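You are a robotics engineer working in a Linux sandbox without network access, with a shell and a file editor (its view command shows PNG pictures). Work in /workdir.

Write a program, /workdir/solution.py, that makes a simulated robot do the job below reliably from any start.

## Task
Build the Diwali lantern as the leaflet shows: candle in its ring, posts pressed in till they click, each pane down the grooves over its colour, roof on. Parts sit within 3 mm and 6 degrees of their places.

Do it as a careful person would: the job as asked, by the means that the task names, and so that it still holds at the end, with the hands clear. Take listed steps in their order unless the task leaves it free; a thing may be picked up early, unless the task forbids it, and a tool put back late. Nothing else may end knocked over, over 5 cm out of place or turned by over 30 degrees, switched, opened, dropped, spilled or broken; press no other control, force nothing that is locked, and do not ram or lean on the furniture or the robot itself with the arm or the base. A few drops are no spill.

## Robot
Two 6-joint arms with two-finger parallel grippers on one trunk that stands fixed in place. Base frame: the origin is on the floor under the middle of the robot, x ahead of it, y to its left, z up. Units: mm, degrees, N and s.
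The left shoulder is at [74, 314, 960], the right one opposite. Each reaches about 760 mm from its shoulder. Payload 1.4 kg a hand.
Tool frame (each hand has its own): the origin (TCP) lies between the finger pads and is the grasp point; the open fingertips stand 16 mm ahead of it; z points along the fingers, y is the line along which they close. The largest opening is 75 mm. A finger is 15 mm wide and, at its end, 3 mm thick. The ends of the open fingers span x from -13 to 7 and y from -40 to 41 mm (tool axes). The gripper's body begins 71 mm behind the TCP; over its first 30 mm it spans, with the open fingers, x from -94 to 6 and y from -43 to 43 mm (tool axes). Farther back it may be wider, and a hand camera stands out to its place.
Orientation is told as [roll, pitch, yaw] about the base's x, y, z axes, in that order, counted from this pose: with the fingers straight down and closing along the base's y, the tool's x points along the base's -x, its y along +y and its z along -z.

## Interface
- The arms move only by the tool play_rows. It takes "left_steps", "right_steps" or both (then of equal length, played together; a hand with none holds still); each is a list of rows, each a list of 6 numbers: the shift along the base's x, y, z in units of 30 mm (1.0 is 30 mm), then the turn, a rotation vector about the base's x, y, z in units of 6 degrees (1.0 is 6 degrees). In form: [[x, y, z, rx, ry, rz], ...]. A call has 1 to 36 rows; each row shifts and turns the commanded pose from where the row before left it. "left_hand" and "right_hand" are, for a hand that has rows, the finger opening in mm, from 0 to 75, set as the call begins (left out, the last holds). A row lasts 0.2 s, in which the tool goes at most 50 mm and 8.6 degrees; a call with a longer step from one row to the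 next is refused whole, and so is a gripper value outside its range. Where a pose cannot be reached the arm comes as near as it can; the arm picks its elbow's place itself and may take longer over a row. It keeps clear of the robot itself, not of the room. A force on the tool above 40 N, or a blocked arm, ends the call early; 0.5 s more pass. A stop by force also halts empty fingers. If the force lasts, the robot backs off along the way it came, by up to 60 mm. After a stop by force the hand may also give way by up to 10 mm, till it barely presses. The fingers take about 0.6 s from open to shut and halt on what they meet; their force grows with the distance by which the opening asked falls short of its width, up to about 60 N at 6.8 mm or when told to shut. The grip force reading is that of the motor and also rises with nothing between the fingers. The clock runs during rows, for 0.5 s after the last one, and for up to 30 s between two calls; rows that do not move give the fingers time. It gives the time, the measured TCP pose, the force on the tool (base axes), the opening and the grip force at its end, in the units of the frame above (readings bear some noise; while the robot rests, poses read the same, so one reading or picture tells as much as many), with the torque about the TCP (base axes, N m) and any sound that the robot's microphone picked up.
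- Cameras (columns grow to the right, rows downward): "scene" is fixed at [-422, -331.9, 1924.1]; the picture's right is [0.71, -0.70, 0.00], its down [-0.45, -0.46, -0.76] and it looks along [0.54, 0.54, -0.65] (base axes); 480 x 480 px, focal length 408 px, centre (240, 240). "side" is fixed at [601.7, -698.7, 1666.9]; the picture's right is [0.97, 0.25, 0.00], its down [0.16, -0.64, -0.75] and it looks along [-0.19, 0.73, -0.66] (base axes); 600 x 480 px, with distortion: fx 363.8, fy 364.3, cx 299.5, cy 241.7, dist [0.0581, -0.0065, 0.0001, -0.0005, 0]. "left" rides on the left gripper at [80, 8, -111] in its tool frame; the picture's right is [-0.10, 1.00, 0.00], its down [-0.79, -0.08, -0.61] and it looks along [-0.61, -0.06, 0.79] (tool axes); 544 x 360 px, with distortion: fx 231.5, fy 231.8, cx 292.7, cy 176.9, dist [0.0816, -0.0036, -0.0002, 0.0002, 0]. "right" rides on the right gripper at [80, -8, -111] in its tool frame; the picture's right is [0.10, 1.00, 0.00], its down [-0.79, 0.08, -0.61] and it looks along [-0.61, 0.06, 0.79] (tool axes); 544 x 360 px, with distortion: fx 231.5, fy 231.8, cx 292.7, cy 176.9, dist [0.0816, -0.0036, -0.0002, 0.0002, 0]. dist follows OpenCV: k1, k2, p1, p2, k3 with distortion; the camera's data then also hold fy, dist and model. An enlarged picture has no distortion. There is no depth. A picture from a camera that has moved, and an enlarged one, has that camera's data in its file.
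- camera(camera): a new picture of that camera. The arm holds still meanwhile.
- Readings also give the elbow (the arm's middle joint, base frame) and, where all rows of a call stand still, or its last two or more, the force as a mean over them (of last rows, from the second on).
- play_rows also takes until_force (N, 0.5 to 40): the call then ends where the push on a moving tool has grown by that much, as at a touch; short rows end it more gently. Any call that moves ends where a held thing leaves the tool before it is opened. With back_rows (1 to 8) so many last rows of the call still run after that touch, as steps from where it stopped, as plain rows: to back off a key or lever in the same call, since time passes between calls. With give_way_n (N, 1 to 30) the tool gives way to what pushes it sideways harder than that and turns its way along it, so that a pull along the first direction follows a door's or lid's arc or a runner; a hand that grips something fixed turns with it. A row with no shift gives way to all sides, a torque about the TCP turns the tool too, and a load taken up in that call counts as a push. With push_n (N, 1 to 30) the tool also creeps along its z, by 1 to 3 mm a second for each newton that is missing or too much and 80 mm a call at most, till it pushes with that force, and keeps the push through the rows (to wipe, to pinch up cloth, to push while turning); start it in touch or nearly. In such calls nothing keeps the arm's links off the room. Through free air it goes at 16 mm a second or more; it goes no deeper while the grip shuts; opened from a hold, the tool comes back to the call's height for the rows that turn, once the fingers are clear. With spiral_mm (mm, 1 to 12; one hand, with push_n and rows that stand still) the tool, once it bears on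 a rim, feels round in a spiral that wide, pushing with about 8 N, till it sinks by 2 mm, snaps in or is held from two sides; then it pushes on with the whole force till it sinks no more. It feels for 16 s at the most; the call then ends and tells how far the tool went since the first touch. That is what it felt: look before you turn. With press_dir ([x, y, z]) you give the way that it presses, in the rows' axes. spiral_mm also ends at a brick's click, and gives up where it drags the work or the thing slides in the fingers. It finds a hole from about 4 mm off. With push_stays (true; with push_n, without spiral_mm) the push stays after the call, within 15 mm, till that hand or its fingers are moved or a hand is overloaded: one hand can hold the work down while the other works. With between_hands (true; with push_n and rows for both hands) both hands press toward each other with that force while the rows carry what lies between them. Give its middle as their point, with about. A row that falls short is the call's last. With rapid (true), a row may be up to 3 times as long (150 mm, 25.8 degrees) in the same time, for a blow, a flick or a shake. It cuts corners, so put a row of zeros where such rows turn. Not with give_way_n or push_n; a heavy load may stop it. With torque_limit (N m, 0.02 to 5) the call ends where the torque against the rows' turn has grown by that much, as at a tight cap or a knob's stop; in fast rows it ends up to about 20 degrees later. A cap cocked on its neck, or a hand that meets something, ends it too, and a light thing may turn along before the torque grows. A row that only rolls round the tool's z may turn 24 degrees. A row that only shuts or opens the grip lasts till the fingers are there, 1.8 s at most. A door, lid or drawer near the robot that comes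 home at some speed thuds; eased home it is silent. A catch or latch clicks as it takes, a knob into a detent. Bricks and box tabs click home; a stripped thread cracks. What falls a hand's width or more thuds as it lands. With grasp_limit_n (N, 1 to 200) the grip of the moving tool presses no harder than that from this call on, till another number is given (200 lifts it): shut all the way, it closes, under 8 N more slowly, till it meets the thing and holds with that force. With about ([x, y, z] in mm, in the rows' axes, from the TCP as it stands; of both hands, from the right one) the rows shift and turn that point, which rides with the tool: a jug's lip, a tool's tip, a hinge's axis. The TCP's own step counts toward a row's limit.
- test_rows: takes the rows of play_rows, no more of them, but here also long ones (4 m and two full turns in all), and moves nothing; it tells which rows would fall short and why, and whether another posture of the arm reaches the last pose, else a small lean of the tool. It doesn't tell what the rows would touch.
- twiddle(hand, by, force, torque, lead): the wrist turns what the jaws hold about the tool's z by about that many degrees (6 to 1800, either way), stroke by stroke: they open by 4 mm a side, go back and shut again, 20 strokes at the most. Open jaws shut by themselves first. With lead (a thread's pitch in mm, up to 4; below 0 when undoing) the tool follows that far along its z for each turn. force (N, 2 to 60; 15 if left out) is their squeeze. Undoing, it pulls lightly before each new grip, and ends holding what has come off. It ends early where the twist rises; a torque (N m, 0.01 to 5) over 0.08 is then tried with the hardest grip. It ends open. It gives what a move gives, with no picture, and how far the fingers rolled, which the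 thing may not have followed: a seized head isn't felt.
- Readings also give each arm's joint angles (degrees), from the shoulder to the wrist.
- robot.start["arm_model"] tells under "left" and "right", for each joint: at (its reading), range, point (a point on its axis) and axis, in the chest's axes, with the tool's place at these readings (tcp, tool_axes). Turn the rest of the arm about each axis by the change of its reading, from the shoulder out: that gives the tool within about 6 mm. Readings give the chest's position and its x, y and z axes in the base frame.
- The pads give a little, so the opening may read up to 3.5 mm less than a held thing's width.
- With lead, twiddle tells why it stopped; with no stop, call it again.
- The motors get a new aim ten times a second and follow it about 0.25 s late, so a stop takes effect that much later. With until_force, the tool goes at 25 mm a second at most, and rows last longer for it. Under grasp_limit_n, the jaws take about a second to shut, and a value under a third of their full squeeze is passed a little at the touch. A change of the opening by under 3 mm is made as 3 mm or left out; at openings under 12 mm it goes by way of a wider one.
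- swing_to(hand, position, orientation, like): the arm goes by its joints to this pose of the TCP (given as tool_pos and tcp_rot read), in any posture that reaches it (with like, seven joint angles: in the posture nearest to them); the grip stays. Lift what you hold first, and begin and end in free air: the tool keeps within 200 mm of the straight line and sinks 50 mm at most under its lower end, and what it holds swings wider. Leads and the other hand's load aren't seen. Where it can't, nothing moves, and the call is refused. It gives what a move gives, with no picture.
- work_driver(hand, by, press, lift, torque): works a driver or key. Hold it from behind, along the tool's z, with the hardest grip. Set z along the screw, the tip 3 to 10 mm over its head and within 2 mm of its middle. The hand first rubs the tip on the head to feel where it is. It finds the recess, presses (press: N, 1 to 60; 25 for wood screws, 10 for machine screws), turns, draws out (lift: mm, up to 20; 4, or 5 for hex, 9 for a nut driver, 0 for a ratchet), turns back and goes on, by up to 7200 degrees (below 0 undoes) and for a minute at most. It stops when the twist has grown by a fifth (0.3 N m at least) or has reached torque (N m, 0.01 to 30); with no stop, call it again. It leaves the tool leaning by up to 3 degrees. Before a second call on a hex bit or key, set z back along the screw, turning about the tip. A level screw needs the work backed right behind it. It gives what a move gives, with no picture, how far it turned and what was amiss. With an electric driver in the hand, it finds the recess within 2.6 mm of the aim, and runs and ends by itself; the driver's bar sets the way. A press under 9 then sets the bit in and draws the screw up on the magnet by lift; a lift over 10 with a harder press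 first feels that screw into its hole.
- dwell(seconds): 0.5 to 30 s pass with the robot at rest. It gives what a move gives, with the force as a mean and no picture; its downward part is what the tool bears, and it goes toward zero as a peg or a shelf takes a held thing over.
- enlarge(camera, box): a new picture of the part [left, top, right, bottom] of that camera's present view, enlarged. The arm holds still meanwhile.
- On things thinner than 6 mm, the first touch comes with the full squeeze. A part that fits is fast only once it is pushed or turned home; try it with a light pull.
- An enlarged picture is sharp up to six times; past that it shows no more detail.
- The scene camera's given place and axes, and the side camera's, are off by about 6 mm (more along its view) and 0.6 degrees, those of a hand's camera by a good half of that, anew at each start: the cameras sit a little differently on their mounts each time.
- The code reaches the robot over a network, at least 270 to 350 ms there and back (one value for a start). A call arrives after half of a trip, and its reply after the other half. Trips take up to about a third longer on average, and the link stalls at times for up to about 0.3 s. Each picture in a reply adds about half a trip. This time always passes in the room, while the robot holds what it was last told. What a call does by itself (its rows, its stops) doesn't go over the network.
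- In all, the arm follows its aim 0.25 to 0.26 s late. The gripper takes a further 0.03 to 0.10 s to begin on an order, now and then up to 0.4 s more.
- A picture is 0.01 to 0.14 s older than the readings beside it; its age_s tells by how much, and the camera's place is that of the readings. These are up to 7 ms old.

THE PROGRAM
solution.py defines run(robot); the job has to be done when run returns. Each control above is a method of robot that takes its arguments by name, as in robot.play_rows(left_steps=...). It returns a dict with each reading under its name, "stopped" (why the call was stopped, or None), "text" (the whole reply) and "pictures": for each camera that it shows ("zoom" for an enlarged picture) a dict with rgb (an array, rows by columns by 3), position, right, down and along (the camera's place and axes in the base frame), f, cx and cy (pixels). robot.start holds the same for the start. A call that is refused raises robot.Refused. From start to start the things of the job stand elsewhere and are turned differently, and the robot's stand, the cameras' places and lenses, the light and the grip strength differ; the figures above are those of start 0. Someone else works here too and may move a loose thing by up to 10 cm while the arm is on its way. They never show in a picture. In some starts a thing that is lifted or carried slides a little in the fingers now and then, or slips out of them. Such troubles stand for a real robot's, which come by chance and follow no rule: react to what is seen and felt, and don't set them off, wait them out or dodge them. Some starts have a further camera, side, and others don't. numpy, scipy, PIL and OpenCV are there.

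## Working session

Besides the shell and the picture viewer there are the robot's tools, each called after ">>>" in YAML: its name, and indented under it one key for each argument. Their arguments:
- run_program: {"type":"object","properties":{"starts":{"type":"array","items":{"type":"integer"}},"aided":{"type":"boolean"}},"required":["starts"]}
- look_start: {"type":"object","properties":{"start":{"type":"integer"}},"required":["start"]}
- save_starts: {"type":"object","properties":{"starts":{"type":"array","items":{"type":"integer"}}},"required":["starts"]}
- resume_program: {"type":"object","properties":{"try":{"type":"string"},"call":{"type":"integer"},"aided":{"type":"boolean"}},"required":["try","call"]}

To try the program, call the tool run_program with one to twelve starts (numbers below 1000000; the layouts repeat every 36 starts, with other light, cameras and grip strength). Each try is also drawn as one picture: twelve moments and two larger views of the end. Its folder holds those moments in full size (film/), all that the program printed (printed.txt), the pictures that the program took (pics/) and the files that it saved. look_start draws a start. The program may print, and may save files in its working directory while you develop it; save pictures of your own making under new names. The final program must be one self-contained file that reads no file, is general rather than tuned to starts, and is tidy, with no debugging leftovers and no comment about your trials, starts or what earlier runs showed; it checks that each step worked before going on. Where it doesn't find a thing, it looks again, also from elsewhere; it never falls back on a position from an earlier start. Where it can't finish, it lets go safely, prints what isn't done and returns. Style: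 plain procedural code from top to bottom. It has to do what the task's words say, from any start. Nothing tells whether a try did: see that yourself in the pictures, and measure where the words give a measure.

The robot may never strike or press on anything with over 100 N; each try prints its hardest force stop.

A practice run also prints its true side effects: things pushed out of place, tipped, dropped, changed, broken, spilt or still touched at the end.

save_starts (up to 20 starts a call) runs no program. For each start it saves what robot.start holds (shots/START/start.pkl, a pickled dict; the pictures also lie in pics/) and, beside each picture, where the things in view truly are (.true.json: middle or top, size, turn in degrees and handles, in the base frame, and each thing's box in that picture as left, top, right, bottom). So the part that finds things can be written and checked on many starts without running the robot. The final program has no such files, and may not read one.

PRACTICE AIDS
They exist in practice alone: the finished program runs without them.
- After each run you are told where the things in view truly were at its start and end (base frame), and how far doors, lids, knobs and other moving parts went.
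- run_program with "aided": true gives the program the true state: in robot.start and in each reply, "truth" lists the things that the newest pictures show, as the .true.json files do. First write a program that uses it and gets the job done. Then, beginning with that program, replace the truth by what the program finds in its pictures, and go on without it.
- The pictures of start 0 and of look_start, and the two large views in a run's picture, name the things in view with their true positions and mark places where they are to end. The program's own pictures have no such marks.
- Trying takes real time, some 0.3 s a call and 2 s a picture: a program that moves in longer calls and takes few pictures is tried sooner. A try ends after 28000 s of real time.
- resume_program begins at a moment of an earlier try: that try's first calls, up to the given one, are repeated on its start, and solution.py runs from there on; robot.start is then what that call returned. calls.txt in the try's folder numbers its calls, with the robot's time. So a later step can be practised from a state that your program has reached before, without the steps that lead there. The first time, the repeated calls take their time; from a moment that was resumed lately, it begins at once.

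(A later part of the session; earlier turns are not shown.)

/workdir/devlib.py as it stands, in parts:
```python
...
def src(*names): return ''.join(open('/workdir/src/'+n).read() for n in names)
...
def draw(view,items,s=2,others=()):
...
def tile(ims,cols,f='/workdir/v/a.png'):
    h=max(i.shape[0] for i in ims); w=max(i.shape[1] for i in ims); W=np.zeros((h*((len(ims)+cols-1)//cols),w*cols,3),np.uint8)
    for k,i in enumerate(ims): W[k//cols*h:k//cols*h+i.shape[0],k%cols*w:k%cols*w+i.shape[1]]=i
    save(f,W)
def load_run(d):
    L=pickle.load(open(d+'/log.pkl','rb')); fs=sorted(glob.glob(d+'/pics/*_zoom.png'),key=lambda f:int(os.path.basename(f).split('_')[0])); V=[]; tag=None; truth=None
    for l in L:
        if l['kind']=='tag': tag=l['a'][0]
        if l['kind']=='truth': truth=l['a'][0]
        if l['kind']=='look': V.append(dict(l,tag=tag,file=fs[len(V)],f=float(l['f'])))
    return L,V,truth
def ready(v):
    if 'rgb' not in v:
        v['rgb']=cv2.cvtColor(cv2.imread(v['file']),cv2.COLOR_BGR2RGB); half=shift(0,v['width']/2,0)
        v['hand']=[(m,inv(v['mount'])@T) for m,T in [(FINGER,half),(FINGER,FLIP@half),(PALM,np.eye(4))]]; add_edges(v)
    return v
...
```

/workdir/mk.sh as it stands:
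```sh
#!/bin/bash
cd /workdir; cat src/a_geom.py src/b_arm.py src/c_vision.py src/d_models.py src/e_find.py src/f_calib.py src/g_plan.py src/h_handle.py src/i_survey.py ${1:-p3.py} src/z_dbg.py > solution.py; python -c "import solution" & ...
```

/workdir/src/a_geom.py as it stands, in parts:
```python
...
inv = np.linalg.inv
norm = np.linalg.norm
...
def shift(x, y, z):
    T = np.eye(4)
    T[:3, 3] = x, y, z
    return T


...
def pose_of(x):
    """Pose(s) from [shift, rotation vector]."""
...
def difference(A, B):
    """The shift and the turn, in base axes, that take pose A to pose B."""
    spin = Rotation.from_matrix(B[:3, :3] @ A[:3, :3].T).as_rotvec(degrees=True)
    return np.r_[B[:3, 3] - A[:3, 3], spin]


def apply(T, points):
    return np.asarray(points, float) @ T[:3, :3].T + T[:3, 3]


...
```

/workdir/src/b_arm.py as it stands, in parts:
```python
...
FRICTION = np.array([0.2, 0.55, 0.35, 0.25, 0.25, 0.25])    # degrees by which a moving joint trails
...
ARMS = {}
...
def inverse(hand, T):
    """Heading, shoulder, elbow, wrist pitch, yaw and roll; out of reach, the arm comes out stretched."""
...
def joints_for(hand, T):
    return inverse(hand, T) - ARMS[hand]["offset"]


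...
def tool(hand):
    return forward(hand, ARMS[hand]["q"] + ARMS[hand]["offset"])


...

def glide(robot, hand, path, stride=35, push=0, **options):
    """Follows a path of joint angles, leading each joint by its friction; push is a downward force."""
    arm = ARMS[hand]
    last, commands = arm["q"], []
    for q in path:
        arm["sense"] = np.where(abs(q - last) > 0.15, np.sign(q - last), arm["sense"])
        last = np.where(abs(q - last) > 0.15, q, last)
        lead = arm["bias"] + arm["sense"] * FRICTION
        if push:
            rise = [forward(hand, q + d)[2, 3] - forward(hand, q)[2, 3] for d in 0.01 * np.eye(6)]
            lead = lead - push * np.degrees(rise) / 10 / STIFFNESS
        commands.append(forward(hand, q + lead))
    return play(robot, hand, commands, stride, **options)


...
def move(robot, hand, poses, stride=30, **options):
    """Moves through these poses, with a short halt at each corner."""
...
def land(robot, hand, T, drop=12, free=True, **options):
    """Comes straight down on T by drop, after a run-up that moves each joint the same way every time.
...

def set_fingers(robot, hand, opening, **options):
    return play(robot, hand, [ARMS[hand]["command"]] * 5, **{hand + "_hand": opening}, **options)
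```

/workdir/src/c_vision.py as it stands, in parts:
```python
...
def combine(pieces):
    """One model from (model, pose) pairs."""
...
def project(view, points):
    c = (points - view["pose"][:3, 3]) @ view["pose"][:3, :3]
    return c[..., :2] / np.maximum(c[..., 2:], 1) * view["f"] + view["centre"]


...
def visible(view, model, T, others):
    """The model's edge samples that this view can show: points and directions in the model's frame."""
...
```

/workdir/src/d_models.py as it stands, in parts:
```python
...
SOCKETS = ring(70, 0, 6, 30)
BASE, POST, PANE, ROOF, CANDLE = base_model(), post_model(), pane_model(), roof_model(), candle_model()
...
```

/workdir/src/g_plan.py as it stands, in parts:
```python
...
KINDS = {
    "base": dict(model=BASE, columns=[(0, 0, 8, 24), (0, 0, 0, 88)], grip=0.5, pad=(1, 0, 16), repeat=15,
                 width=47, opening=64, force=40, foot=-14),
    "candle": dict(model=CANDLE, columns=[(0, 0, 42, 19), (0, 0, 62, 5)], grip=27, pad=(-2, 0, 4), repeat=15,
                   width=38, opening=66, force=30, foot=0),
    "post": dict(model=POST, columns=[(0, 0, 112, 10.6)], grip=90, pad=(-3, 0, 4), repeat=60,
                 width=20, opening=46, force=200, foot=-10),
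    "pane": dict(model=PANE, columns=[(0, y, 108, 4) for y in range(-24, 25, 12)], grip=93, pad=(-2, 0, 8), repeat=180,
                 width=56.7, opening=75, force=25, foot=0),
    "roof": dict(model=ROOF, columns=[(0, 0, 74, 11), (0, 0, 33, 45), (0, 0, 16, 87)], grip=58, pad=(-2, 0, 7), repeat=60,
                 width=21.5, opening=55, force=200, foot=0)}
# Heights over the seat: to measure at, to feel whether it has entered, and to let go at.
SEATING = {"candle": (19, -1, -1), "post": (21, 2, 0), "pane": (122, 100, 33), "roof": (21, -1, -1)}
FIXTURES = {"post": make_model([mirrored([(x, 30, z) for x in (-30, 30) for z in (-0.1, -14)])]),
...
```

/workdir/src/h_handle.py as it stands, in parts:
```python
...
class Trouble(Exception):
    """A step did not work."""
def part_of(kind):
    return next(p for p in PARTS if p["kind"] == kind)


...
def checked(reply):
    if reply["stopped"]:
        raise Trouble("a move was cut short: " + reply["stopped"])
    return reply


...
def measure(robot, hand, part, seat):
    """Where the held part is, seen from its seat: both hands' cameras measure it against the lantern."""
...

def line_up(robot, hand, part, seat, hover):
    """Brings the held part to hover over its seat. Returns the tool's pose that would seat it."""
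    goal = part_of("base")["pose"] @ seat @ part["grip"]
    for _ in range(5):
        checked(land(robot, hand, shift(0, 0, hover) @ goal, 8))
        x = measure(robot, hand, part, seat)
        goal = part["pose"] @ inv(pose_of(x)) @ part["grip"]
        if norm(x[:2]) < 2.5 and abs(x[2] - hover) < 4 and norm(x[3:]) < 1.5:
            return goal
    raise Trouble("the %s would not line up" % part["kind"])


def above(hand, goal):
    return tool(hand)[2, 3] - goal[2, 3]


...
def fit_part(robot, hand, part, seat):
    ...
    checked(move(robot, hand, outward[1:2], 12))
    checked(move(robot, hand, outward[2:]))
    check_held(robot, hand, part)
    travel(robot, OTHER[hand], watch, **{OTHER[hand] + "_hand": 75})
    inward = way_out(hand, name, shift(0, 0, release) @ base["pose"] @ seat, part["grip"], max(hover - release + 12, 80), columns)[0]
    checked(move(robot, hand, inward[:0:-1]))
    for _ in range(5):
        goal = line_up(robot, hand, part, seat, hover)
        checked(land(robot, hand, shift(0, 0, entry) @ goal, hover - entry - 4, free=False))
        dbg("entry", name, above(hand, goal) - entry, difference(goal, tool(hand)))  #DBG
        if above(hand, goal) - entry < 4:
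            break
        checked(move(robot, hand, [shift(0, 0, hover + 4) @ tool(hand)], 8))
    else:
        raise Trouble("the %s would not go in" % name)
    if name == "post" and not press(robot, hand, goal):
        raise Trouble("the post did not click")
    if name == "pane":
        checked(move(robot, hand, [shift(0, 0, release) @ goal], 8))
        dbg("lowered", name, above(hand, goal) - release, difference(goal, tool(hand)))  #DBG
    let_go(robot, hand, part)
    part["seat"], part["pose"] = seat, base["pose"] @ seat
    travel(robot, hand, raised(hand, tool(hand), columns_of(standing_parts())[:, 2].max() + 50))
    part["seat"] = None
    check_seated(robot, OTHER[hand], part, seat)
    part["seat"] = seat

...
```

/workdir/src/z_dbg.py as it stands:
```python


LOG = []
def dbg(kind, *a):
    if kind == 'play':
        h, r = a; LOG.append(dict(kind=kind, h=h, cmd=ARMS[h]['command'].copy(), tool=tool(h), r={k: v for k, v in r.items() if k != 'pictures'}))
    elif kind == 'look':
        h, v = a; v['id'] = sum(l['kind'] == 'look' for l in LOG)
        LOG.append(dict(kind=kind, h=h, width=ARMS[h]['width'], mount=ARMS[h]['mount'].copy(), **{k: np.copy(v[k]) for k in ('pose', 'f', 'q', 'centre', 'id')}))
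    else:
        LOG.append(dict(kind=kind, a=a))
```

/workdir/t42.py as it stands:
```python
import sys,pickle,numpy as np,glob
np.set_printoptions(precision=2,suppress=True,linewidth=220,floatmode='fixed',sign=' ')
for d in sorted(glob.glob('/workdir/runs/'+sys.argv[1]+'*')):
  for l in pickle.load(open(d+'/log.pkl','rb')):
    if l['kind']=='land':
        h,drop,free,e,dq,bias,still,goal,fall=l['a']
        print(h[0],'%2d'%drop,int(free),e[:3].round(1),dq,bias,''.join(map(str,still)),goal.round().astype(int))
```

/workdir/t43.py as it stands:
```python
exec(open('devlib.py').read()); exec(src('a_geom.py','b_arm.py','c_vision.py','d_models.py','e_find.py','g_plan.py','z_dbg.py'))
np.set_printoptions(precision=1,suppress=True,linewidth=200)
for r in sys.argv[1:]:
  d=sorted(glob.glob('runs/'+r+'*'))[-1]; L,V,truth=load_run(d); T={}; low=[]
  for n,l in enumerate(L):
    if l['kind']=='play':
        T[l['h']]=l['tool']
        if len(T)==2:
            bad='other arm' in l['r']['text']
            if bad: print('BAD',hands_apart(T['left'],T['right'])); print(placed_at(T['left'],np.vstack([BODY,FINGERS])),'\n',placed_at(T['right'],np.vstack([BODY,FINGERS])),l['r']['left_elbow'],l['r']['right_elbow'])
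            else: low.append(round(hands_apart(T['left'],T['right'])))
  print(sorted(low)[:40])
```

```bash
cd /workdir && python show.py 018 all,play 212 300 | grep -v land | cut -c1-250; python t43.py 018
```

```text
212 play right t395 [336.2 -98.1 846.2] F [-0.5 -0.4  1.2] w 56.0 None []
213 play right t397 [336.  -98.9 879.5] F [-0.1 -0.2 -2.2] w 56.0 None []
214 play right t398 [336.3 -98.3 988.3] F [ 0.1 -0.6 -1.4] w 56.0 None []
215 held pane 65 P(344.2 -98.8 893.8 y-2.0 l0.4) P(343.6 -98.2 894.8 y-2.1 l0.5) 0.91
216 play left t403 [ 285.3  283.8 1021.3] F [-0.3 -0.8 -0.4] w 75.0 None []
217 play right t406 [323.7  79.5 993.3] F [-0.5 -1.  -0.5] w 56.0 None []
218 play right t408 [323.9  78.7 978.5] F [-1.3 -3.2 -1.6] w 56.0 None []
220 held pane 66 P(329.9 76.3 885.0 y-17.7 l0.3) P(329.9 76.3 884.9 y-17.8 l0.4) 0.91
220 measure pane 66 P(329.9 76.3 884.9 y-17.8 l0.4) P(388.3 56.2 769.6 y-77.6 l0.3) 0.61 0.55 [ -0.9   1.  115.5  -0.    0.3  -0.2] [0.5 0.2 0.4 0.2 0.5 0.7]
220 measure pane 67 P(323.9 77.2 881.1 y-18.1 l0.6) P(383.6 56.7 764.2 y-77.8 l0.4) 0.61 0.65 [ -3.3   1.2 116.5  -0.4  -0.   -0.3] [1.1 1.9 1.1 0.6 0.4 0.5]
220 fused pane [ -2.5   0.8 116.5  -0.1  -0.   -0.3] [0.2 0.1 0.2 0.2 0.3 0.4]
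221 play right t412 [325.8  76.6 981.3] F [-0.2 -0.2  1. ] w 56.0 None []
223 held pane 68 P(331.6 74.4 887.7 y-17.7 l0.4) P(331.6 74.4 887.7 y-17.6 l0.4) 0.90
223 measure pane 68 P(331.6 74.4 887.7 y-17.6 l0.4) P(388.4 56.6 769.4 y-77.5 l0.3) 0.62 0.59 [  1.5  -0.6 118.4  -0.    0.5  -0.1] [0.5 0.2 0.4 0.2 0.5 0.7]
223 measure pane 69 P(326.2 75.2 884.0 y-17.9 l0.5) P(384.2 56.8 764.1 y-77.7 l0.3) 0.62 0.65 [ -0.9  -0.1 119.6  -0.4   0.1  -0.1] [1.1 1.9 1.  0.6 0.4 0.5]
223 fused pane [ -0.1  -0.7 119.4  -0.    0.1  -0.1] [0.2 0.1 0.2 0.2 0.3 0.4]
224 play right t417 [325.6  76.2 958.9] F [-0.7 -2.1 -0.5] w 56.0 None []
224 entry pane -2.93 [ 0.2 -0.7 97.1 -0.1  0.  -0. ]
225 play right t419 [325.6  76.5 897.1] F [-1.6  1.7  3.4] w 56.0 None []
225 lowered pane 2.21 [ 0.2 -0.4 35.2  0.1 -0.  -0.1]
226 play right t421 [325.8  76.3 897.3] F [-0.6  0.3  2.1] w 56.0 None []
227 play right t423 [325.7  75.8 897.1] F [-0.4 -1.4  0.6] w 75.0 None []
228 play right t424 [325.7  76.8 918.6] F [ 0.2  0.4 -0.8] w 75.0 None []
229 play right t425 [326.2  77.4 927.1] F [-0.2 -0.9 -0.7] w 75.0 None []
230 seated pane 70 P(326.2 74.3 765.1 y-18.4 l0.6) P(383.9 56.1 764.4 y-77.8 l0.3) 0.57 0.64 [ 0.2 -0.3  0.4 -0.4 -0.3 -0.6]
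230 plan pane 14.38 30 0 180
231 play right t429 [391.3 -97.3 889.1] F [-1.1 -0.9 -0.2] w 75.0 None []
232 standing pane 71 P(396.8 -97.2 751.8 y-1.2 l0.0) P(394.1 -100.5 750.2 y-1.7 l0.5) 0.95
233 play right t433 [388.6 -99.8 849.9] F [ 0.2 -0.3  1.3] w 75.0 None []
234 play right t436 [ 388.6 -100.1  849.6] F [ 0.7 -0.5  1.5] w 56.0 None []
235 play right t437 [ 387.1 -100.1  882.8] F [ 0.2  0.5 -1.5] w 56.0 None []
236 play right t439 [ 388.1 -100.   994.4] F [-0.6 -0.9 -2.2] w 56.0 None []
237 held pane 72 P(393.2 -101.1 895.0 y-1.6 l0.6) P(392.1 -100.4 895.8 y-1.9 l0.3) 0.92
238 play left t442 [ 248.5   96.6 1058.1] F [0.8 0.7 0.1] w 75.0 None []
239 play right t446 [404.8  -7.  999.9] F [-1.8 -2.  -2.2] w 56.0 None []
240 play right t449 [403.8  -6.3 988. ] F [0.  0.4 1.6] w 56.0 None []
242 held pane 73 P(403.3 -1.8 889.4 y102.5 l0.4) P(403.2 -1.6 889.2 y102.8 l0.4) 0.91
242 measure pane 73 P(403.2 -1.6 889.2 y102.8 l0.4) P(386.3 61.5 766.5 y-77.5 l0.4) 0.59 0.62 [ -4.   -3.3 123.1  -0.1   0.2   0.2] [0.5 0.2 0.6 0.2 0.4 0.6]
242 measure pane 74 P(404.7 -5.1 892.6 y102.6 l0.5) P(389.4 56.7 766.8 y-77.5 l0.2) 0.59 0.68 [ -3.4  -1.8 125.6  -0.1   0.2   0.2] [1.5 1.6 1.5 0.6 0.6 0.7]
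242 fused pane [ -4.7  -3.4 124.   -0.1  -0.    0.2] [0.2 0.1 0.2 0.2 0.3 0.4]
243 play right t453 [401.8  -2.4 982.6] F [0.4 0.8 0.7] w 56.0 None []
245 held pane 75 P(401.3 1.5 883.8 y102.5 l0.5) P(401.3 1.5 883.8 y102.5 l0.5) 0.90
245 measure pane 75 P(401.3 1.5 883.8 y102.5 l0.5) P(386.3 62.3 767.0 y-77.5 l0.6) 0.62 0.63 [ -0.8  -1.9 117.4  -0.2   0.9  -0. ] [0.5 0.2 0.6 0.2 0.4 0.6]
245 measure pane 76 P(402.7 -2.4 886.6 y102.4 l0.9) P(389.3 56.8 766.6 y-77.5 l0.2) 0.62 0.69 [ -0.4  -0.5 119.8   0.1   0.7  -0.1] [1.4 1.5 1.5 0.5 0.5 0.6]
245 fused pane [ -1.6  -1.9 118.4  -0.1   0.6  -0. ] [0.2 0.1 0.2 0.2 0.3 0.4]
246 play right t457 [399.4  -1.4 983.5] F [-1.  -1.5 -0.9] w 56.0 None []
248 held pane 77 P(398.0 3.4 884.8 y102.4 l0.3) P(398.1 3.3 884.7 y102.4 l0.2) 0.92
248 measure pane 77 P(398.1 3.3 884.7 y102.4 l0.2) P(386.3 61.7 766.6 y-77.5 l0.5) 0.62 0.61 [  2.1   0.8 118.6   0.2   0.3  -0.2] [0.5 0.2 0.6 0.2 0.4 0.5]
248 measure pane 78 P(399.6 -0.1 887.9 y102.3 l0.4) P(389.2 56.9 766.6 y-77.5 l0.2) 0.62 0.69 [  2.4   2.1 121.1   0.3   0.2  -0.2] [1.4 1.5 1.5 0.5 0.5 0.7]
248 fused pane [  1.2   0.8 119.7   0.3   0.   -0.2] [0.2 0.1 0.2 0.2 0.3 0.4]
249 play right t462 [401.   -2.1 974.7] F [-0.8 -0.4  4.1] w 56.0 None []
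249 entry pane 10.85 [  0.7  -0.  110.8   0.8  -1.1  -0.2]
250 play right t464 [ 410.1    3.7 1047.9] F [1.2 0.1 0.6] w 56.0 None ['right hand out of reach, approached as far as the arm can: row 10 (row 10: joint 4 at its end (1 is at the shoulder); short by 6.0 mm and 0.0 degrees)']
[81, 94, 95, 96, 96, 96, 97, 97, 97, 98, 98, 99, 99, 100, 101, 107, 125, 128, 128, 129, 130, 130, 130, 130, 130, 131, 132, 132, 133, 133, 134, 134, 135, 136, 136, 136, 136, 136, 137, 137]
```

```bash
cd /workdir && python t42.py 018 | tail -9; cat > t44.py <<'E'
exec(open('devlib.py').read()); exec(src('a_geom.py','b_arm.py','c_vision.py','d_models.py','e_find.py','g_plan.py','z_dbg.py'))
d=sorted(glob.glob('runs/'+sys.argv[1]+'*'))[-1]; L,V,truth=load_run(d)
ims=[]
for i in map(int,sys.argv[3:]):
    for l in L:
        if l['kind']=='measure' and l['a'][1]==i:
            kind,_,P,B=l['a'][:4]
            n=int(sys.argv[2])
            frame=combine([(BASE,np.eye(4))]+[(POST,shift(*s)) for s in SOCKETS[:n]])
            ims.append(draw(ready(V[i]),[(frame,B)],2,[(KINDS[kind]['model'],P),(CANDLE,B)]))
            p,dd=visible(V[i],KINDS[kind]['model'],P,[(frame,B)])
            for q in project(V[i],apply(P,p)): cv2.circle(ims[-1],tuple((q*2+.5).round().astype(int).tolist()),1,(255,255,255),-1)
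tile(ims,2)
E
python t44.py 018 6 77 78 68 69
```

```text
r 31 1 [-0.50  0.40 -1.50] [ 0.15  0.46 -0.29  0.32 -0.11  0.12] [ 0.00  0.00  0.00  0.00  0.00  0.00] 100011 [ 48   6  47   1 -30  38]
r  8 1 [ 0.40 -0.30 -3.50] [-0.07  0.33  0.22 -0.10  0.02  0.20] [-0.09 -0.16  0.24 -0.38  0.07 -0.07] 110011 [ 67  39 -36  77 -42  80]
r  8 1 [ 0.30 -0.00 -2.70] [-0.06 -0.01  0.61 -0.53  0.08  0.11] [-0.05 -0.43  0.60 -0.74  0.06 -0.19] 110011 [ 67  39 -36  77 -42  79]
r 18 0 [ 0.30 -0.70 -2.90] [-0.07 -0.12  0.86 -0.69  0.01 -0.07] [-0.01 -0.49  0.63 -0.74  0.01 -0.26] 110011 [ 67  38 -30  72 -42  79]
r 31 1 [ 0.20  0.50  0.70] [ 0.12 -0.20  0.22 -0.36 -0.13 -0.19] [-0.01 -0.49  0.63 -0.74  0.01 -0.26] 100011 [ 37  18  26  19 -15  32]
r  8 1 [ 0.30  0.40 -0.70] [ 0.03 -0.50  1.01 -1.00 -0.04  0.11] [-0.09 -0.41  0.46 -0.46  0.09 -0.14] 110011 [ 37  35 -34  74  30 -66]
r  8 1 [ 1.60 -0.50 -3.40] [-0.02  0.26  0.27 -0.40 -0.40 -0.11] [-0.10 -0.13 -0.04  0.04  0.11 -0.20] 110011 [ 37  34 -32  72  30 -64]
r  8 1 [-0.90  0.30 -2.60] [ 0.07  0.03  0.52 -0.33  0.04  0.18] [-0.09 -0.36  0.27 -0.11  0.35 -0.13] 110011 [ 37  34 -32  72  30 -64]
r 18 0 [ 0.70 -0.00 10.80] [-0.05 -1.21 -0.37  0.13 -0.03  0.19] [-0.13 -0.44  0.33 -0.22  0.33 -0.24] 110011 [ 37  33 -25  66  30 -65]
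```

View /workdir/v/a.png

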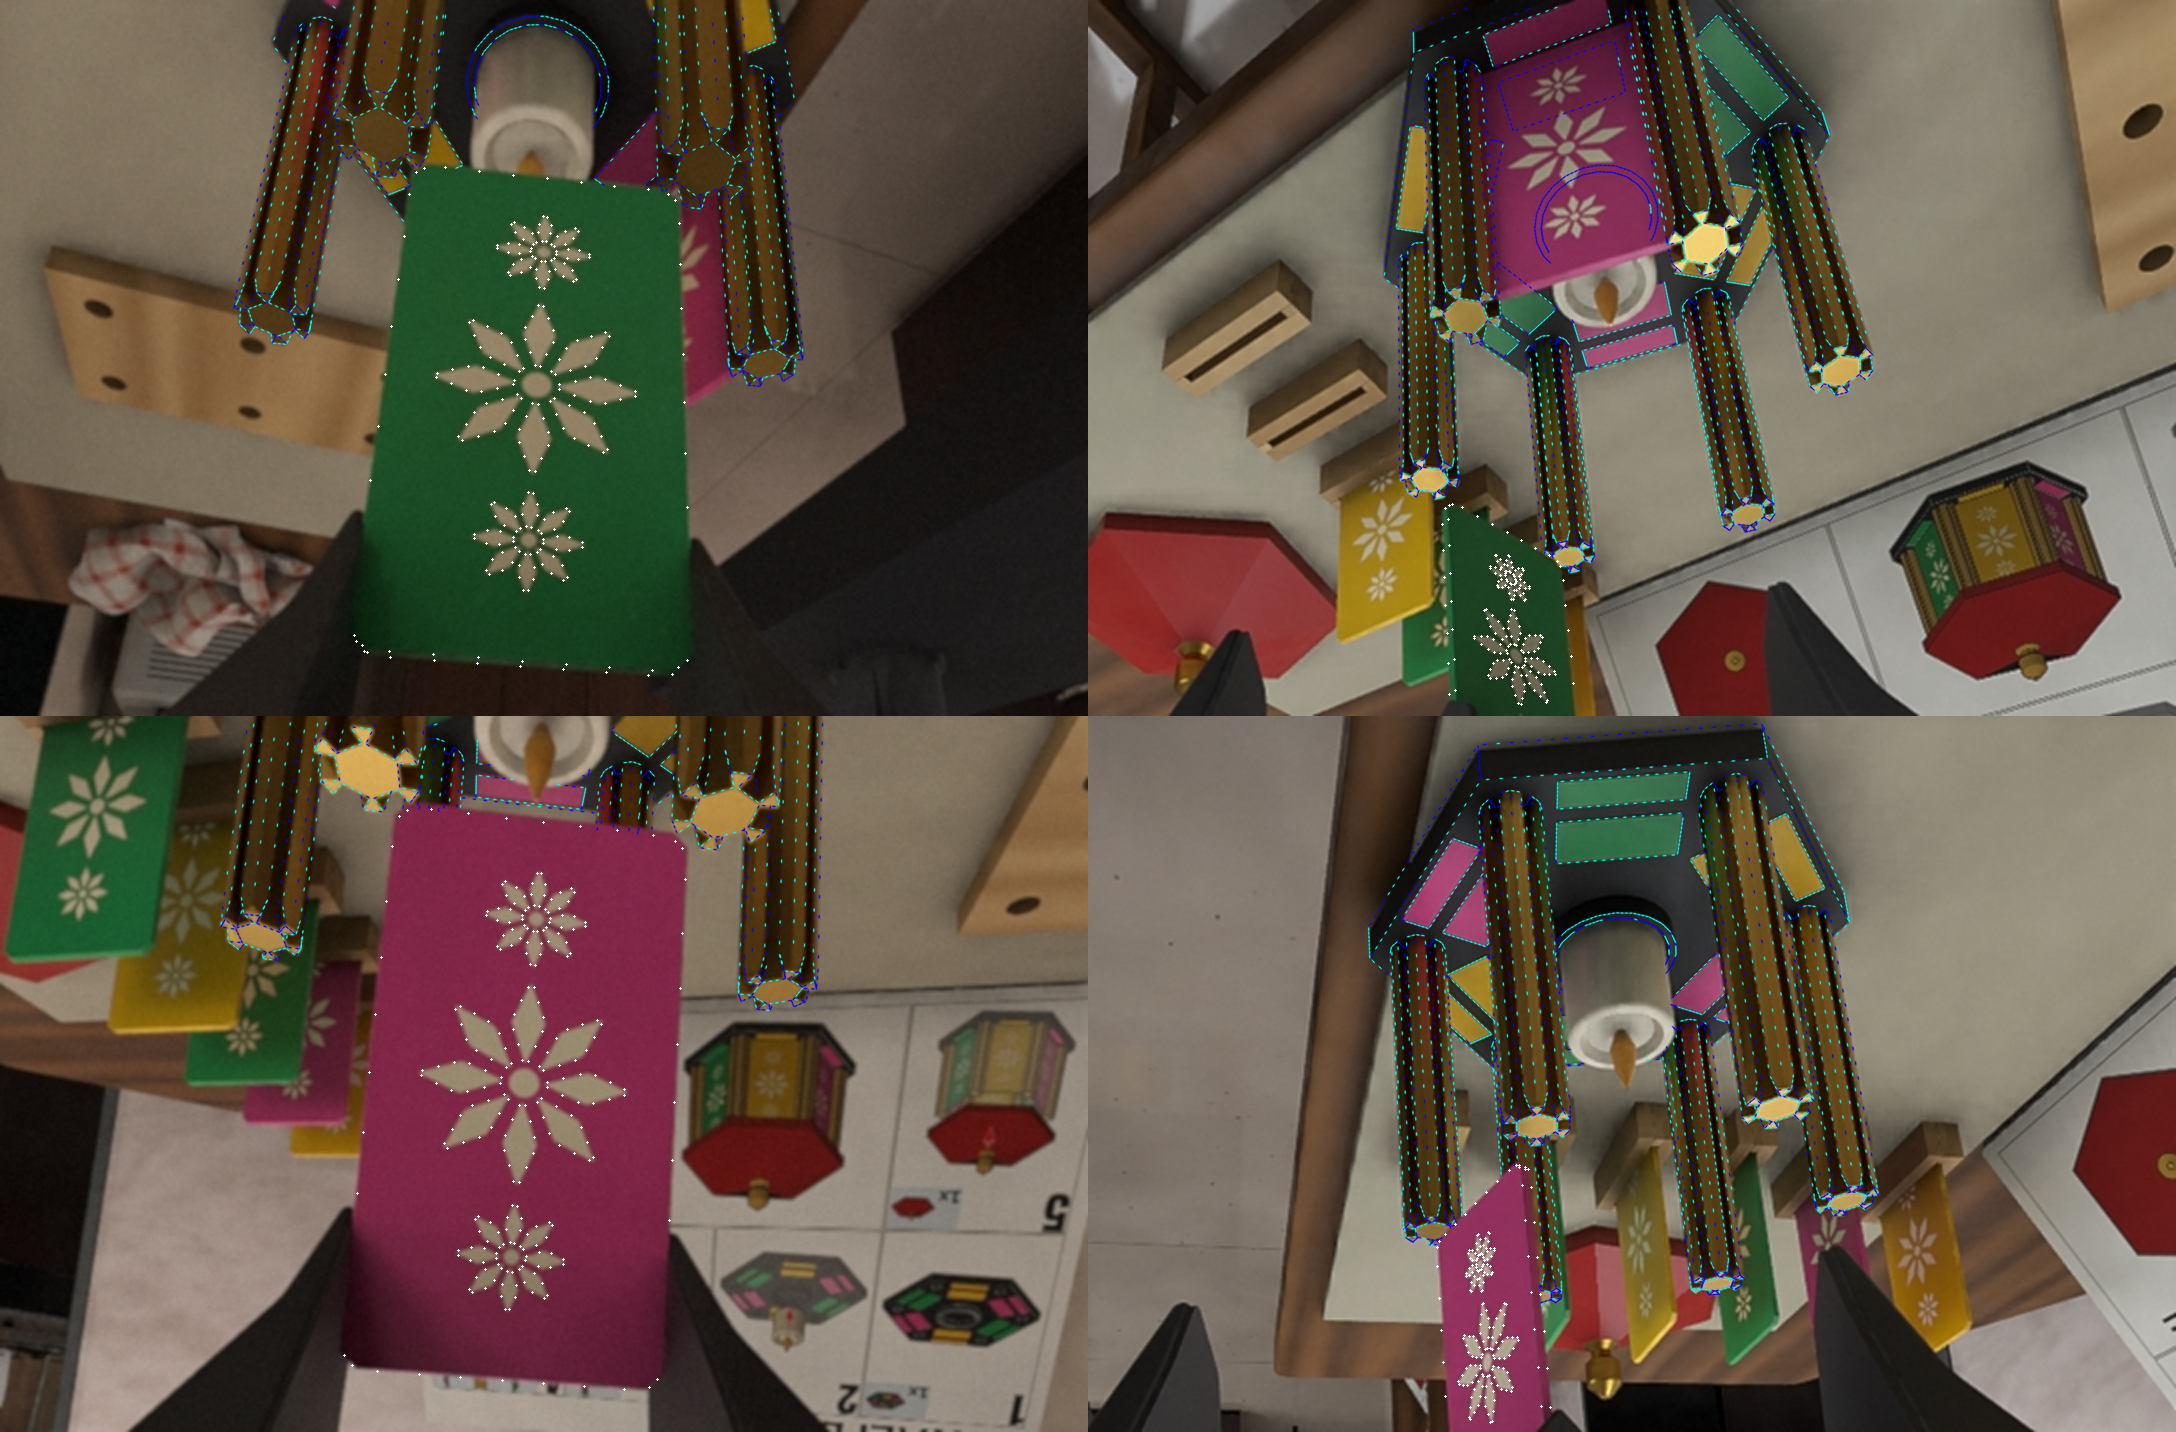

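```bash
cd /workdir && python - <<'E'
s=open('src/b_arm.py').read()
s=s.replace('''def glide(robot, hand, path, stride=35, push=0, **options):
    """Follows a path of joint angles, leading each joint by its friction; push is a downward force."""
    arm = ARMS[hand]
    last, commands = arm["q"], []
''','''def glide(robot, hand, path, stride=35, push=0, steady=False, **options):
    """Follows a path of joint angles, leading each joint by its friction; push is a downward force.

    If steady, the joints start out with just the lead that they have now."""
    arm = ARMS[hand]
    last, commands = arm["q"], []
    bias = inverse(hand, arm["command"]) - last - arm["sense"] * FRICTION if steady else arm["bias"]
''').replace('lead = arm["bias"] + arm["sense"] * FRICTION','lead = bias + arm["sense"] * FRICTION')
s=s.replace('''def set_fingers(''','''def sink(robot, hand, depth, stride=5):
    """Goes on straight down from where a landing has come to rest."""
    depths = np.linspace(0, depth, int(np.ceil(depth / stride)) + 1)[1:]
    return glide(robot, hand, [joints_for(hand, shift(0, 0, -d) @ tool(hand)) for d in depths], 25, steady=True)


def set_fingers(''')
open('src/b_arm.py','w').write(s)
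s=open('src/h_handle.py').read()
a=s.index('def line_up'); b=s.index('def above')
s=s[:a]+'''def line_up(robot, hand, part, seat, hover):
    """Brings the held part to hover right over its seat. Returns the tool's pose that would seat it."""
    goal = part_of("base")["pose"] @ seat @ part["grip"]
    for attempt in range(8):
        checked(land(robot, hand, shift(0, 0, hover) @ goal, 8))
        x = measure(robot, hand, part, seat)
        goal = part["pose"] @ inv(pose_of(x)) @ part["grip"]
        if norm(x[:2] / KINDS[part["kind"]]["play"]) < 1 + 0.15 * attempt and abs(x[2] - hover) < 5 and norm(x[3:5]) < 1.2:
            return goal
    raise Trouble("the %s would not line up" % part["kind"])


'''+s[b:]
a=s.index('        checked(land(robot, hand, shift(0, 0, entry) @ goal'); b=s.index('    else:\n        raise Trouble("the %s would not go in"')
s=s[:a]+'''        checked(sink(robot, hand, above(hand, goal) - entry))
        dbg("entry", name, above(hand, goal) - entry, difference(goal, tool(hand)))  #DBG
        if above(hand, goal) - entry < 4.5:
            break
        checked(move(robot, hand, [shift(0, 0, hover + 4) @ goal], 8))
'''+s[b:]
s=s.replace('checked(move(robot, hand, [shift(0, 0, release) @ goal], 8))','checked(sink(robot, hand, above(hand, goal) - release, 8))')
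open('src/h_handle.py','w').write(s)
s=open('src/g_plan.py').read()
s=s.replace('width=38, opening=66, force=30, foot=0)','width=38, opening=66, force=30, foot=0, play=(0.9, 0.9))')
s=s.replace('force=200, foot=-10)','force=200, foot=-10, play=(0.9, 0.9))').replace('force=25, foot=0)','force=25, foot=0, play=(0.7, 1.3))').replace('opening=55, force=200, foot=0)','opening=55, force=200, foot=0, play=(1, 1))')
s=s.replace('"pane": (122, 100, 33)','"pane": (121, 99, 33)')
open('src/g_plan.py','w').write(s)
E
./mk.sh
```

```text
1184 solution.py
```

>>> run_program:
  starts: [0]
  aided: true

```text
start 0: the program ran to its end; ended at 754 s after 436 calls; force stops 0; side effects: none; picture: runs/019_start0/film.png
truly, at the start (base frame, mm): lantern base middle [423.0, 85.0, 764.0], turned -102.0 degrees; battery candle middle [369.0, 431.0, 784.0], turned 135.0 degrees; pink lantern pane middle [346.0, -86.0, 807.0], turned -90.0 degrees; yellow lantern pane middle [446.0, -86.0, 807.0], turned -90.0 degrees; green lantern pane middle [496.0, -86.0, 807.0], turned -90.0 degrees; pink lantern pane middle [546.0, -86.0, 807.0], turned -90.0 degrees; yellow lantern pane middle [596.0, -86.0, 807.0], turned -90.0 degrees; green lantern pane middle [396.0, -86.0, 807.0], turned -90.0 degrees; lantern roof middle [478.0, -256.0, 790.0], turned -103.0 degrees; lantern post middle [401.0, 249.0, 818.0], turned -90.0 degrees; lantern post middle [471.0, 249.0, 818.0], turned -90.0 degrees; lantern post middle [541.0, 249.0, 818.0], turned -90.0 degrees; lantern post middle [401.0, 309.0, 818.0], turned -90.0 degrees; lantern post middle [471.0, 309.0, 818.0], turned -90.0 degrees; lantern post middle [541.0, 309.0, 818.0], turned -90.0 degrees; teacloth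 middle [495.0, 583.0, 768.0], its own corners [[462.0, 568.0, 745.0], [531.0, 512.0, 746.0], [575.0, 652.0, 746.0], [405.0, 635.0, 746.0]], 29% lying open
truly, at the end (base frame, mm): lantern base middle [383.0, 68.0, 764.0], turned -76.0 degrees; battery candle middle [384.0, 68.0, 798.0], turned 88.0 degrees; pink lantern pane middle [324.0, 86.0, 821.0], turned -106.0 degrees; yellow lantern pane middle [339.0, 27.0, 821.0], turned -46.0 degrees; green lantern pane middle [369.0, 127.0, 821.0], turned 14.0 degrees; pink lantern pane middle [441.0, 52.0, 821.0], turned -106.0 degrees; yellow lantern pane middle [427.0, 110.0, 821.0], turned -46.0 degrees; green lantern pane middle [398.0, 9.0, 821.0], turned 14.0 degrees; lantern roof middle [383.0, 69.0, 907.0], turned -76.0 degrees; lantern post middle [451.0, 85.0, 818.0], turned -76.0 degrees; lantern post middle [402.0, 136.0, 818.0], turned -76.0 degrees; lantern post middle [334.0, 119.0, 818.0], turned -76.0 degrees; lantern post middle [432.0, 18.0, 818.0], turned -136.0 degrees; lantern post middle [364.0, 1.0, 818.0], turned -136.0 degrees; lantern post middle [315.0, 51.0, 818.0], turned -136.0 degrees; teacloth middle [495.0, 583.0, 768.0], its own corners [[462.0, 568.0, 745.0], [531.0, 512.0, 746.0], [575.0, 652.0, 746.0], [405.0, 635.0, 746.0]], 29% lying open
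['green', 'pink', 'yellow', 'green', 'pink', 'yellow']
```

View /workdir/runs/019_start0/film.png

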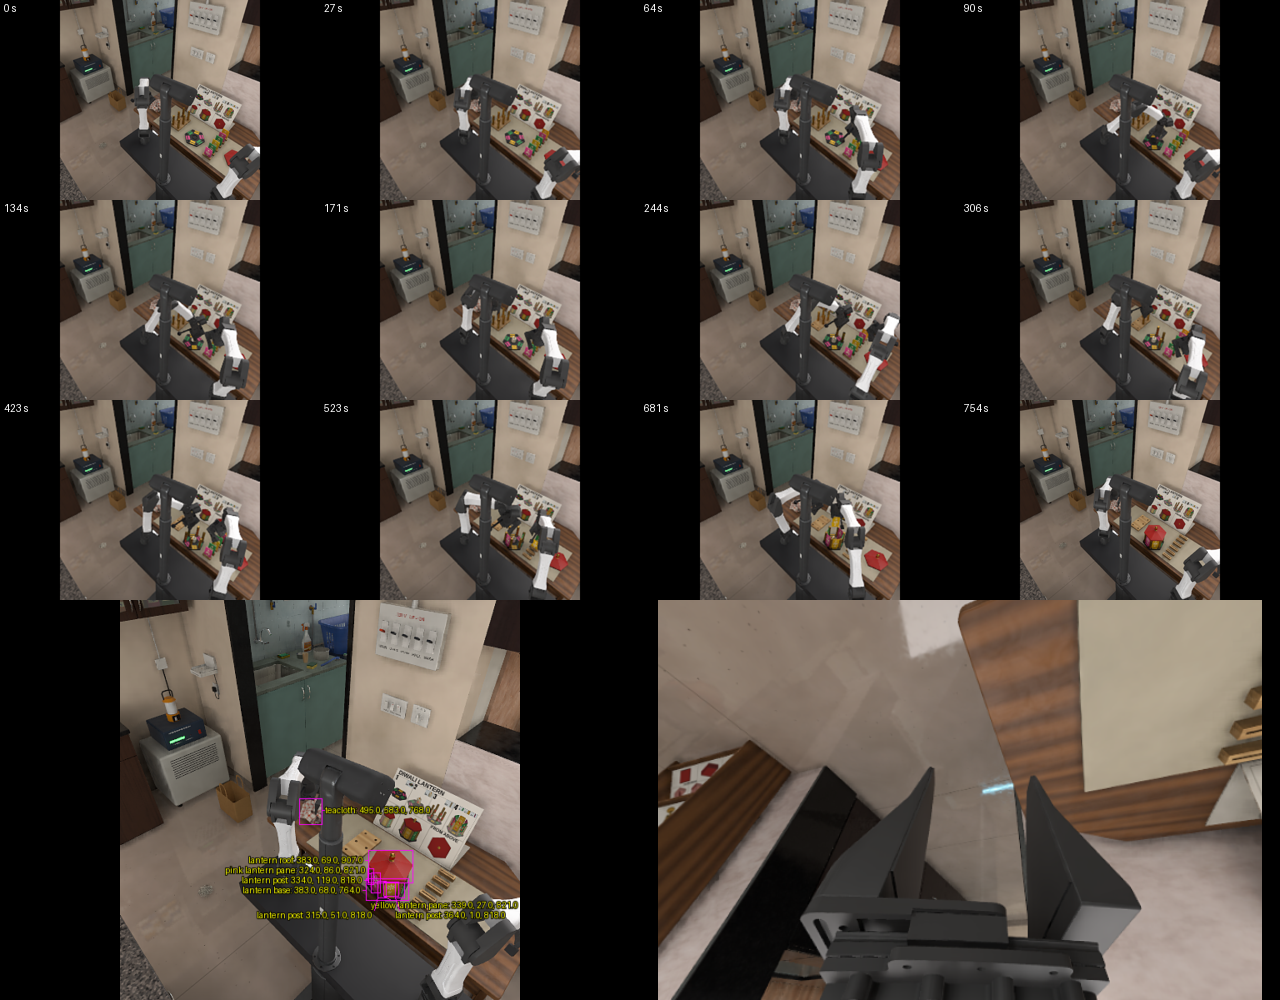

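```bash
cd /workdir; python show.py 019 fused,entry,lowered,seated,plan 55 500 | cut -c1-130 | sed 's/\[0\.[0-9 .]*\]$//'
```

```text
57 plan candle 14.93 20 15 45
69 fused candle [-4.9 -2.4 17.1 -0.3  1.2 -0.4] 
72 fused candle [-1.1  0.2 17.1  0.1  0.1  0.1] 
75 fused candle [-1.3  0.1 16.   0.1  0.3  0. ] 
78 fused candle [ 0.3  0.6 17.3 -0.2  0.1 -0.1] 
79 entry candle 6.57 [ 0.7 -0.8  5.6 -0.3  0.1 -0.2]
83 fused candle [-0.5 -1.9 16.6 -0.   0.4  0.3] 
86 fused candle [ 1.2  0.7 18.3  0.3 -1.9 -0.1] 
89 fused candle [ 1.5 -0.2 17.6 -0.1 -0.5  0.1] 
92 fused candle [-0.  -0.2 17.9 -0.3  0.   0.1] 
93 entry candle 1.70 [ 0.5 -0.5  0.7 -0.2 -0.   0.1]
98 seated candle 41 P(385.6 59.7 767.0 y-47.4 l1.1) P(385.4 60.1 766.3 y-77.4 l0.2) 0.57 0.85 [ 0.4 -0.1  0.6  0.9  0.6 -0. ]
98 plan post 14.71 20 0 60
110 fused post [-1.5 -2.1 17.5 -0.1  1.1  0.5] 
113 fused post [-0.2 -0.2 19.3 -0.1  0.1  0.1] 
114 entry post 3.49 [-0.5  0.1  5.5 -0.2 -0.   0.1]
117 play left t205 [430.6   8.6 858.4] F [-1.  1. 21.] w 19.2 None ['heard: snap']
122 seated post 48 P(431.1 6.4 765.0 y-17.6 l0.4) P(383.9 57.7 764.6 y-77.4 l0.3) 0.68 0.71 [-0.2  0.1  0.1  0.3  0.2 -0.2]
122 plan post 14.79 20 300 60
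134 fused post [ 0.1  1.5 19.1  0.9  0.5  0.5] 
137 fused post [ 0.9 -1.8 22.9 -0.2 -0.1 -0.1] 
140 fused post [-0.8  1.4 18.6  0.3  0.1  0.2] 
143 fused post [-0.1 -0.5 22.8 -0.1  0.1 -0. ] 
144 entry post -0.31 [ 0.2  0.1  1.7 -0.1  0.1 -0. ]
146 play left t250 [452.8  75.  860.2] F [-1.7 -0.2 14.8] w 19.2 None ['heard: snap']
151 seated post 59 P(453.1 73.4 765.7 y41.9 l0.5) P(384.6 58.2 764.9 y-77.5 l0.3) 0.65 0.61 [ 0.1 -0.1  0.5  0.1 -0.1 -0.5]
151 plan post 14.71 20 0 60
163 fused post [-1.3  0.2 19.9  0.1  0.9 -0.3] 
166 fused post [ 0.4  0.1 21.3 -0.   0.2 -0.1] 
167 entry post 0.36 [ 0.1 -0.   2.4  0.1  0.2 -0.1]
169 play left t290 [362.5  -7.1 860. ] F [-1.6  1.  13.6] w 19.2 None ['heard: snap']
174 seated post 66 P(363.4 -7.7 765.6 y-17.0 l0.6) P(384.3 59.0 764.8 y-77.4 l0.2) 0.64 0.66 [-0.   0.1  0.7  0.6 -0.1  0.5]
174 plan post 14.78 20 300 60
186 fused post [-1.4  0.9 21.7  1.1  0.6  0.4] 
189 fused post [ 0.6  0.9 19.5  0.2  0.1  0.2] 
192 fused post [-1.  -0.6 21.4 -0.  -0.2  0.1] 
193 entry post -0.31 [-1.  -0.6  1.7  0.2 -0.2  0.2]
195 play left t333 [403.8 127.2 860.6] F [ 0.3 -0.9 15.7] w 19.2 None ['heard: snap']
200 seated post 75 P(406.3 127.6 766.1 y41.9 l0.1) P(385.3 60.7 766.0 y-77.3 l0.3) 0.64 0.72 [ 0.2 -0.1 -0.2 -0.   0.1 -0.8]
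200 plan post 14.71 20 0 60
212 fused post [-1.3  2.6 17.8  0.1  1.1 -0.1] 
215 fused post [ 0.1  1.  20.3  0.2  0.1  0. ] 
216 entry post 1.27 [ 0.   0.2  3.3  0.1  0.1 -0. ]
219 play left t375 [315.3  44.7 862.6] F [-2.  -0.1 20.6] w 19.2 None ['heard: snap']
224 seated post 82 P(317.0 44.6 765.4 y-18.2 l0.4) P(385.1 59.5 765.2 y-77.5 l0.1) 0.70 0.66 [ 0.1  0.3  0.4  0.3  0.1 -0.7]
224 plan post 14.75 20 300 60
236 fused post [-0.8  1.7 21.5  0.9  0.3 -0.2] 
239 fused post [-0.1  1.  20.1  0.4 -0.1 -0.2] 
240 entry post 0.41 [ 0.5 -0.1  2.4  0.2  0.1 -0.1]
243 play left t417 [339.  110.9 866. ] F [-2.5  1.3 22.4] w 19.2 None ['heard: snap']
248 seated post 89 P(337.3 112.7 766.3 y42.8 l0.7) P(384.6 61.0 765.8 y-77.4 l0.3) 0.61 0.67 [ 0.2  0.1  0.3  0.3 -0.3  0.1]
249 plan pane 9.28 45 0 180
261 fused pane [ -1.8   1.8 116.5   0.3   0.1  -0.2] 
264 fused pane [  0.1   0.5 119.6   0.1  -0.2  -0.1] 
265 entry pane -0.57 [ 0.6  1.6 98.4 -0.3 -0.1  0. ]
266 lowered pane 2.00 [-0.3  0.7 35.   0.1 -0.2 -0.1]
271 seated pane 96 P(327.0 74.6 766.8 y-18.3 l0.6) P(385.0 56.6 766.4 y-77.6 l0.2) 0.59 0.66 [-0.1 -0.4  0.2 -0.4 -0.3 -0.7]
271 plan pane 12.92 25 0 180
283 fused pane [ -6.   -2.8 120.1   0.3   0.3   0.4] 
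286 fused pane [  0.4  -1.5 119.9  -0.   -0.1  -0. ] 
289 fused pane [  1.1  -0.6 119.9  -0.1  -0.2  -0.2] 
292 fused pane [  0.    0.7 117.9   0.3  -0.   -0. ] 
293 entry pane 1.05 [  0.2   0.4 100.   -0.1   0.6   0. ]
294 lowered pane 2.04 [-1.5 -0.8 35.  -0.1  0.5 -0. ]
299 seated pane 107 P(403.0 -1.5 769.8 y103.0 l0.6) P(389.7 58.1 768.9 y-77.4 l0.2) 0.50 0.71 [-0.4 -0.1  0.8 -0.3  0.4  0.4]
299 plan pane 14.71 20 0 180
311 fused pane [  0.8   3.5 119.7  -0.2   0.5  -0.6] 
314 fused pane [  0.8   0.6 120.7   0.1  -0.1  -0.3] 
317 fused pane [  0.3   1.2 120.4   0.2   0.1  -0.1] 
318 entry pane 11.24 [ -1.1  -1.2 110.2   0.7  -0.2  -0.3]
322 fused pane [  0.5   0.2 121.8   0.1   0.2   0.1] 
323 entry pane 2.24 [  0.    0.9 101.2  -0.    0.3  -0.1]
324 lowered pane -0.79 [-0.7  0.8 32.2  0.1  0.2 -0.2]
329 seated pane 118 P(343.5 16.4 767.9 y43.0 l0.2) P(387.9 57.4 767.4 y-77.3 l0.1) 0.35 0.66 [ 0.1 -0.1  0.4  0.1  0.1  0.3]
329 plan pane 14.51 40 0 0
341 fused pane [ -4.6  -0.5 119.2   0.6   0.2  -0.4] 
344 fused pane [ -1.4   0.5 117.4   0.5   0.6   0.1] 
347 fused pane [  0.6  -1.6 119.5  -0.1  -0.    0. ] 
350 fused pane [  0.5  -1.1 120.1  -0.1  -0.2   0. ] 
351 entry pane -0.74 [ 0.5  0.5 98.3 -0.3  0.5  0.1]
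352 lowered pane 1.55 [-1.7 -1.2 34.5 -0.1  0.4  0. ]
357 seated pane 129 P(375.2 117.7 767.9 y102.8 l0.9) P(387.6 58.7 766.9 y-77.3 l0.0) 0.77 0.63 [-0.3 -0.8  1.  -0.4  0.8  0.2]
357 plan pane 14.41 45 0 0
369 fused pane [ -4.5   3.6 118.   -0.2   0.5  -0. ] 
372 fused pane [ -1.    2.7 119.9   0.   -0.1   0.2] 
375 fused pane [  0.1  -0.2 121.7   0.1  -0.   -0. ] 
376 entry pane -1.34 [ 0.1  1.  97.7  0.2 -0.1  0.1]
377 lowered pane 3.37 [-1.1  0.9 36.4  0.2 -0.2  0. ]
382 seated pane 138 P(444.5 39.3 767.1 y-18.0 l0.8) P(386.9 57.8 766.3 y-77.5 l0.2) 0.51 0.65 [-0.2 -0.4  0.7 -0.4 -0.5 -0.6]
382 plan pane 14.79 35 0 0
394 fused pane [ -4.7  -2.6 117.8   0.1   0.6  -0.2] 
397 fused pane [  0.3   0.7 120.4  -0.    0.5   0.7] 
398 entry pane 7.70 [  0.6   1.5 106.7   0.1  -0.1   0.6]
402 fused pane [ -0.8  -0.8 120.3  -0.    1.    1.1] 
405 fused pane [ -0.    0.  116.8  -0.1   0.2   0.3] 
406 entry pane 2.21 [  0.8   1.1 101.2  -0.1  -0.1   0.3]
407 lowered pane 5.44 [-0.7  1.4 38.4  0.3 -0.3  0.3]
411 seated pane 149 P(432.0 99.1 765.9 y42.4 l0.1) P(387.3 58.2 765.8 y-77.6 l0.1) 0.00 0.63 [-0. -0.  0. -0. -0. -0.]
411 plan roof 14.88 25 120 120
425 fused roof [ 3.4 -2.  18.1 -1.2 -0.5  0. ] [1.1 0.3 0.7 0.2 0.2 0.2]
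428 fused roof [ 0.5 -0.9 17.2 -0.3 -0.4  0. ] [1.1 0.3 0.7 0.2 0.2 0.2]
429 entry roof 1.69 [-0.   1.1  0.7 -0.4  0.1  0. ]
434 seated roof 157 P(388.4 59.0 869.4 y-77.3 l0.1) P(388.1 58.5 768.0 y-77.3 l0.2) 0.76 0.62 [-0.6  0.5 -1.6 -0.  -0.1  0. ]
```

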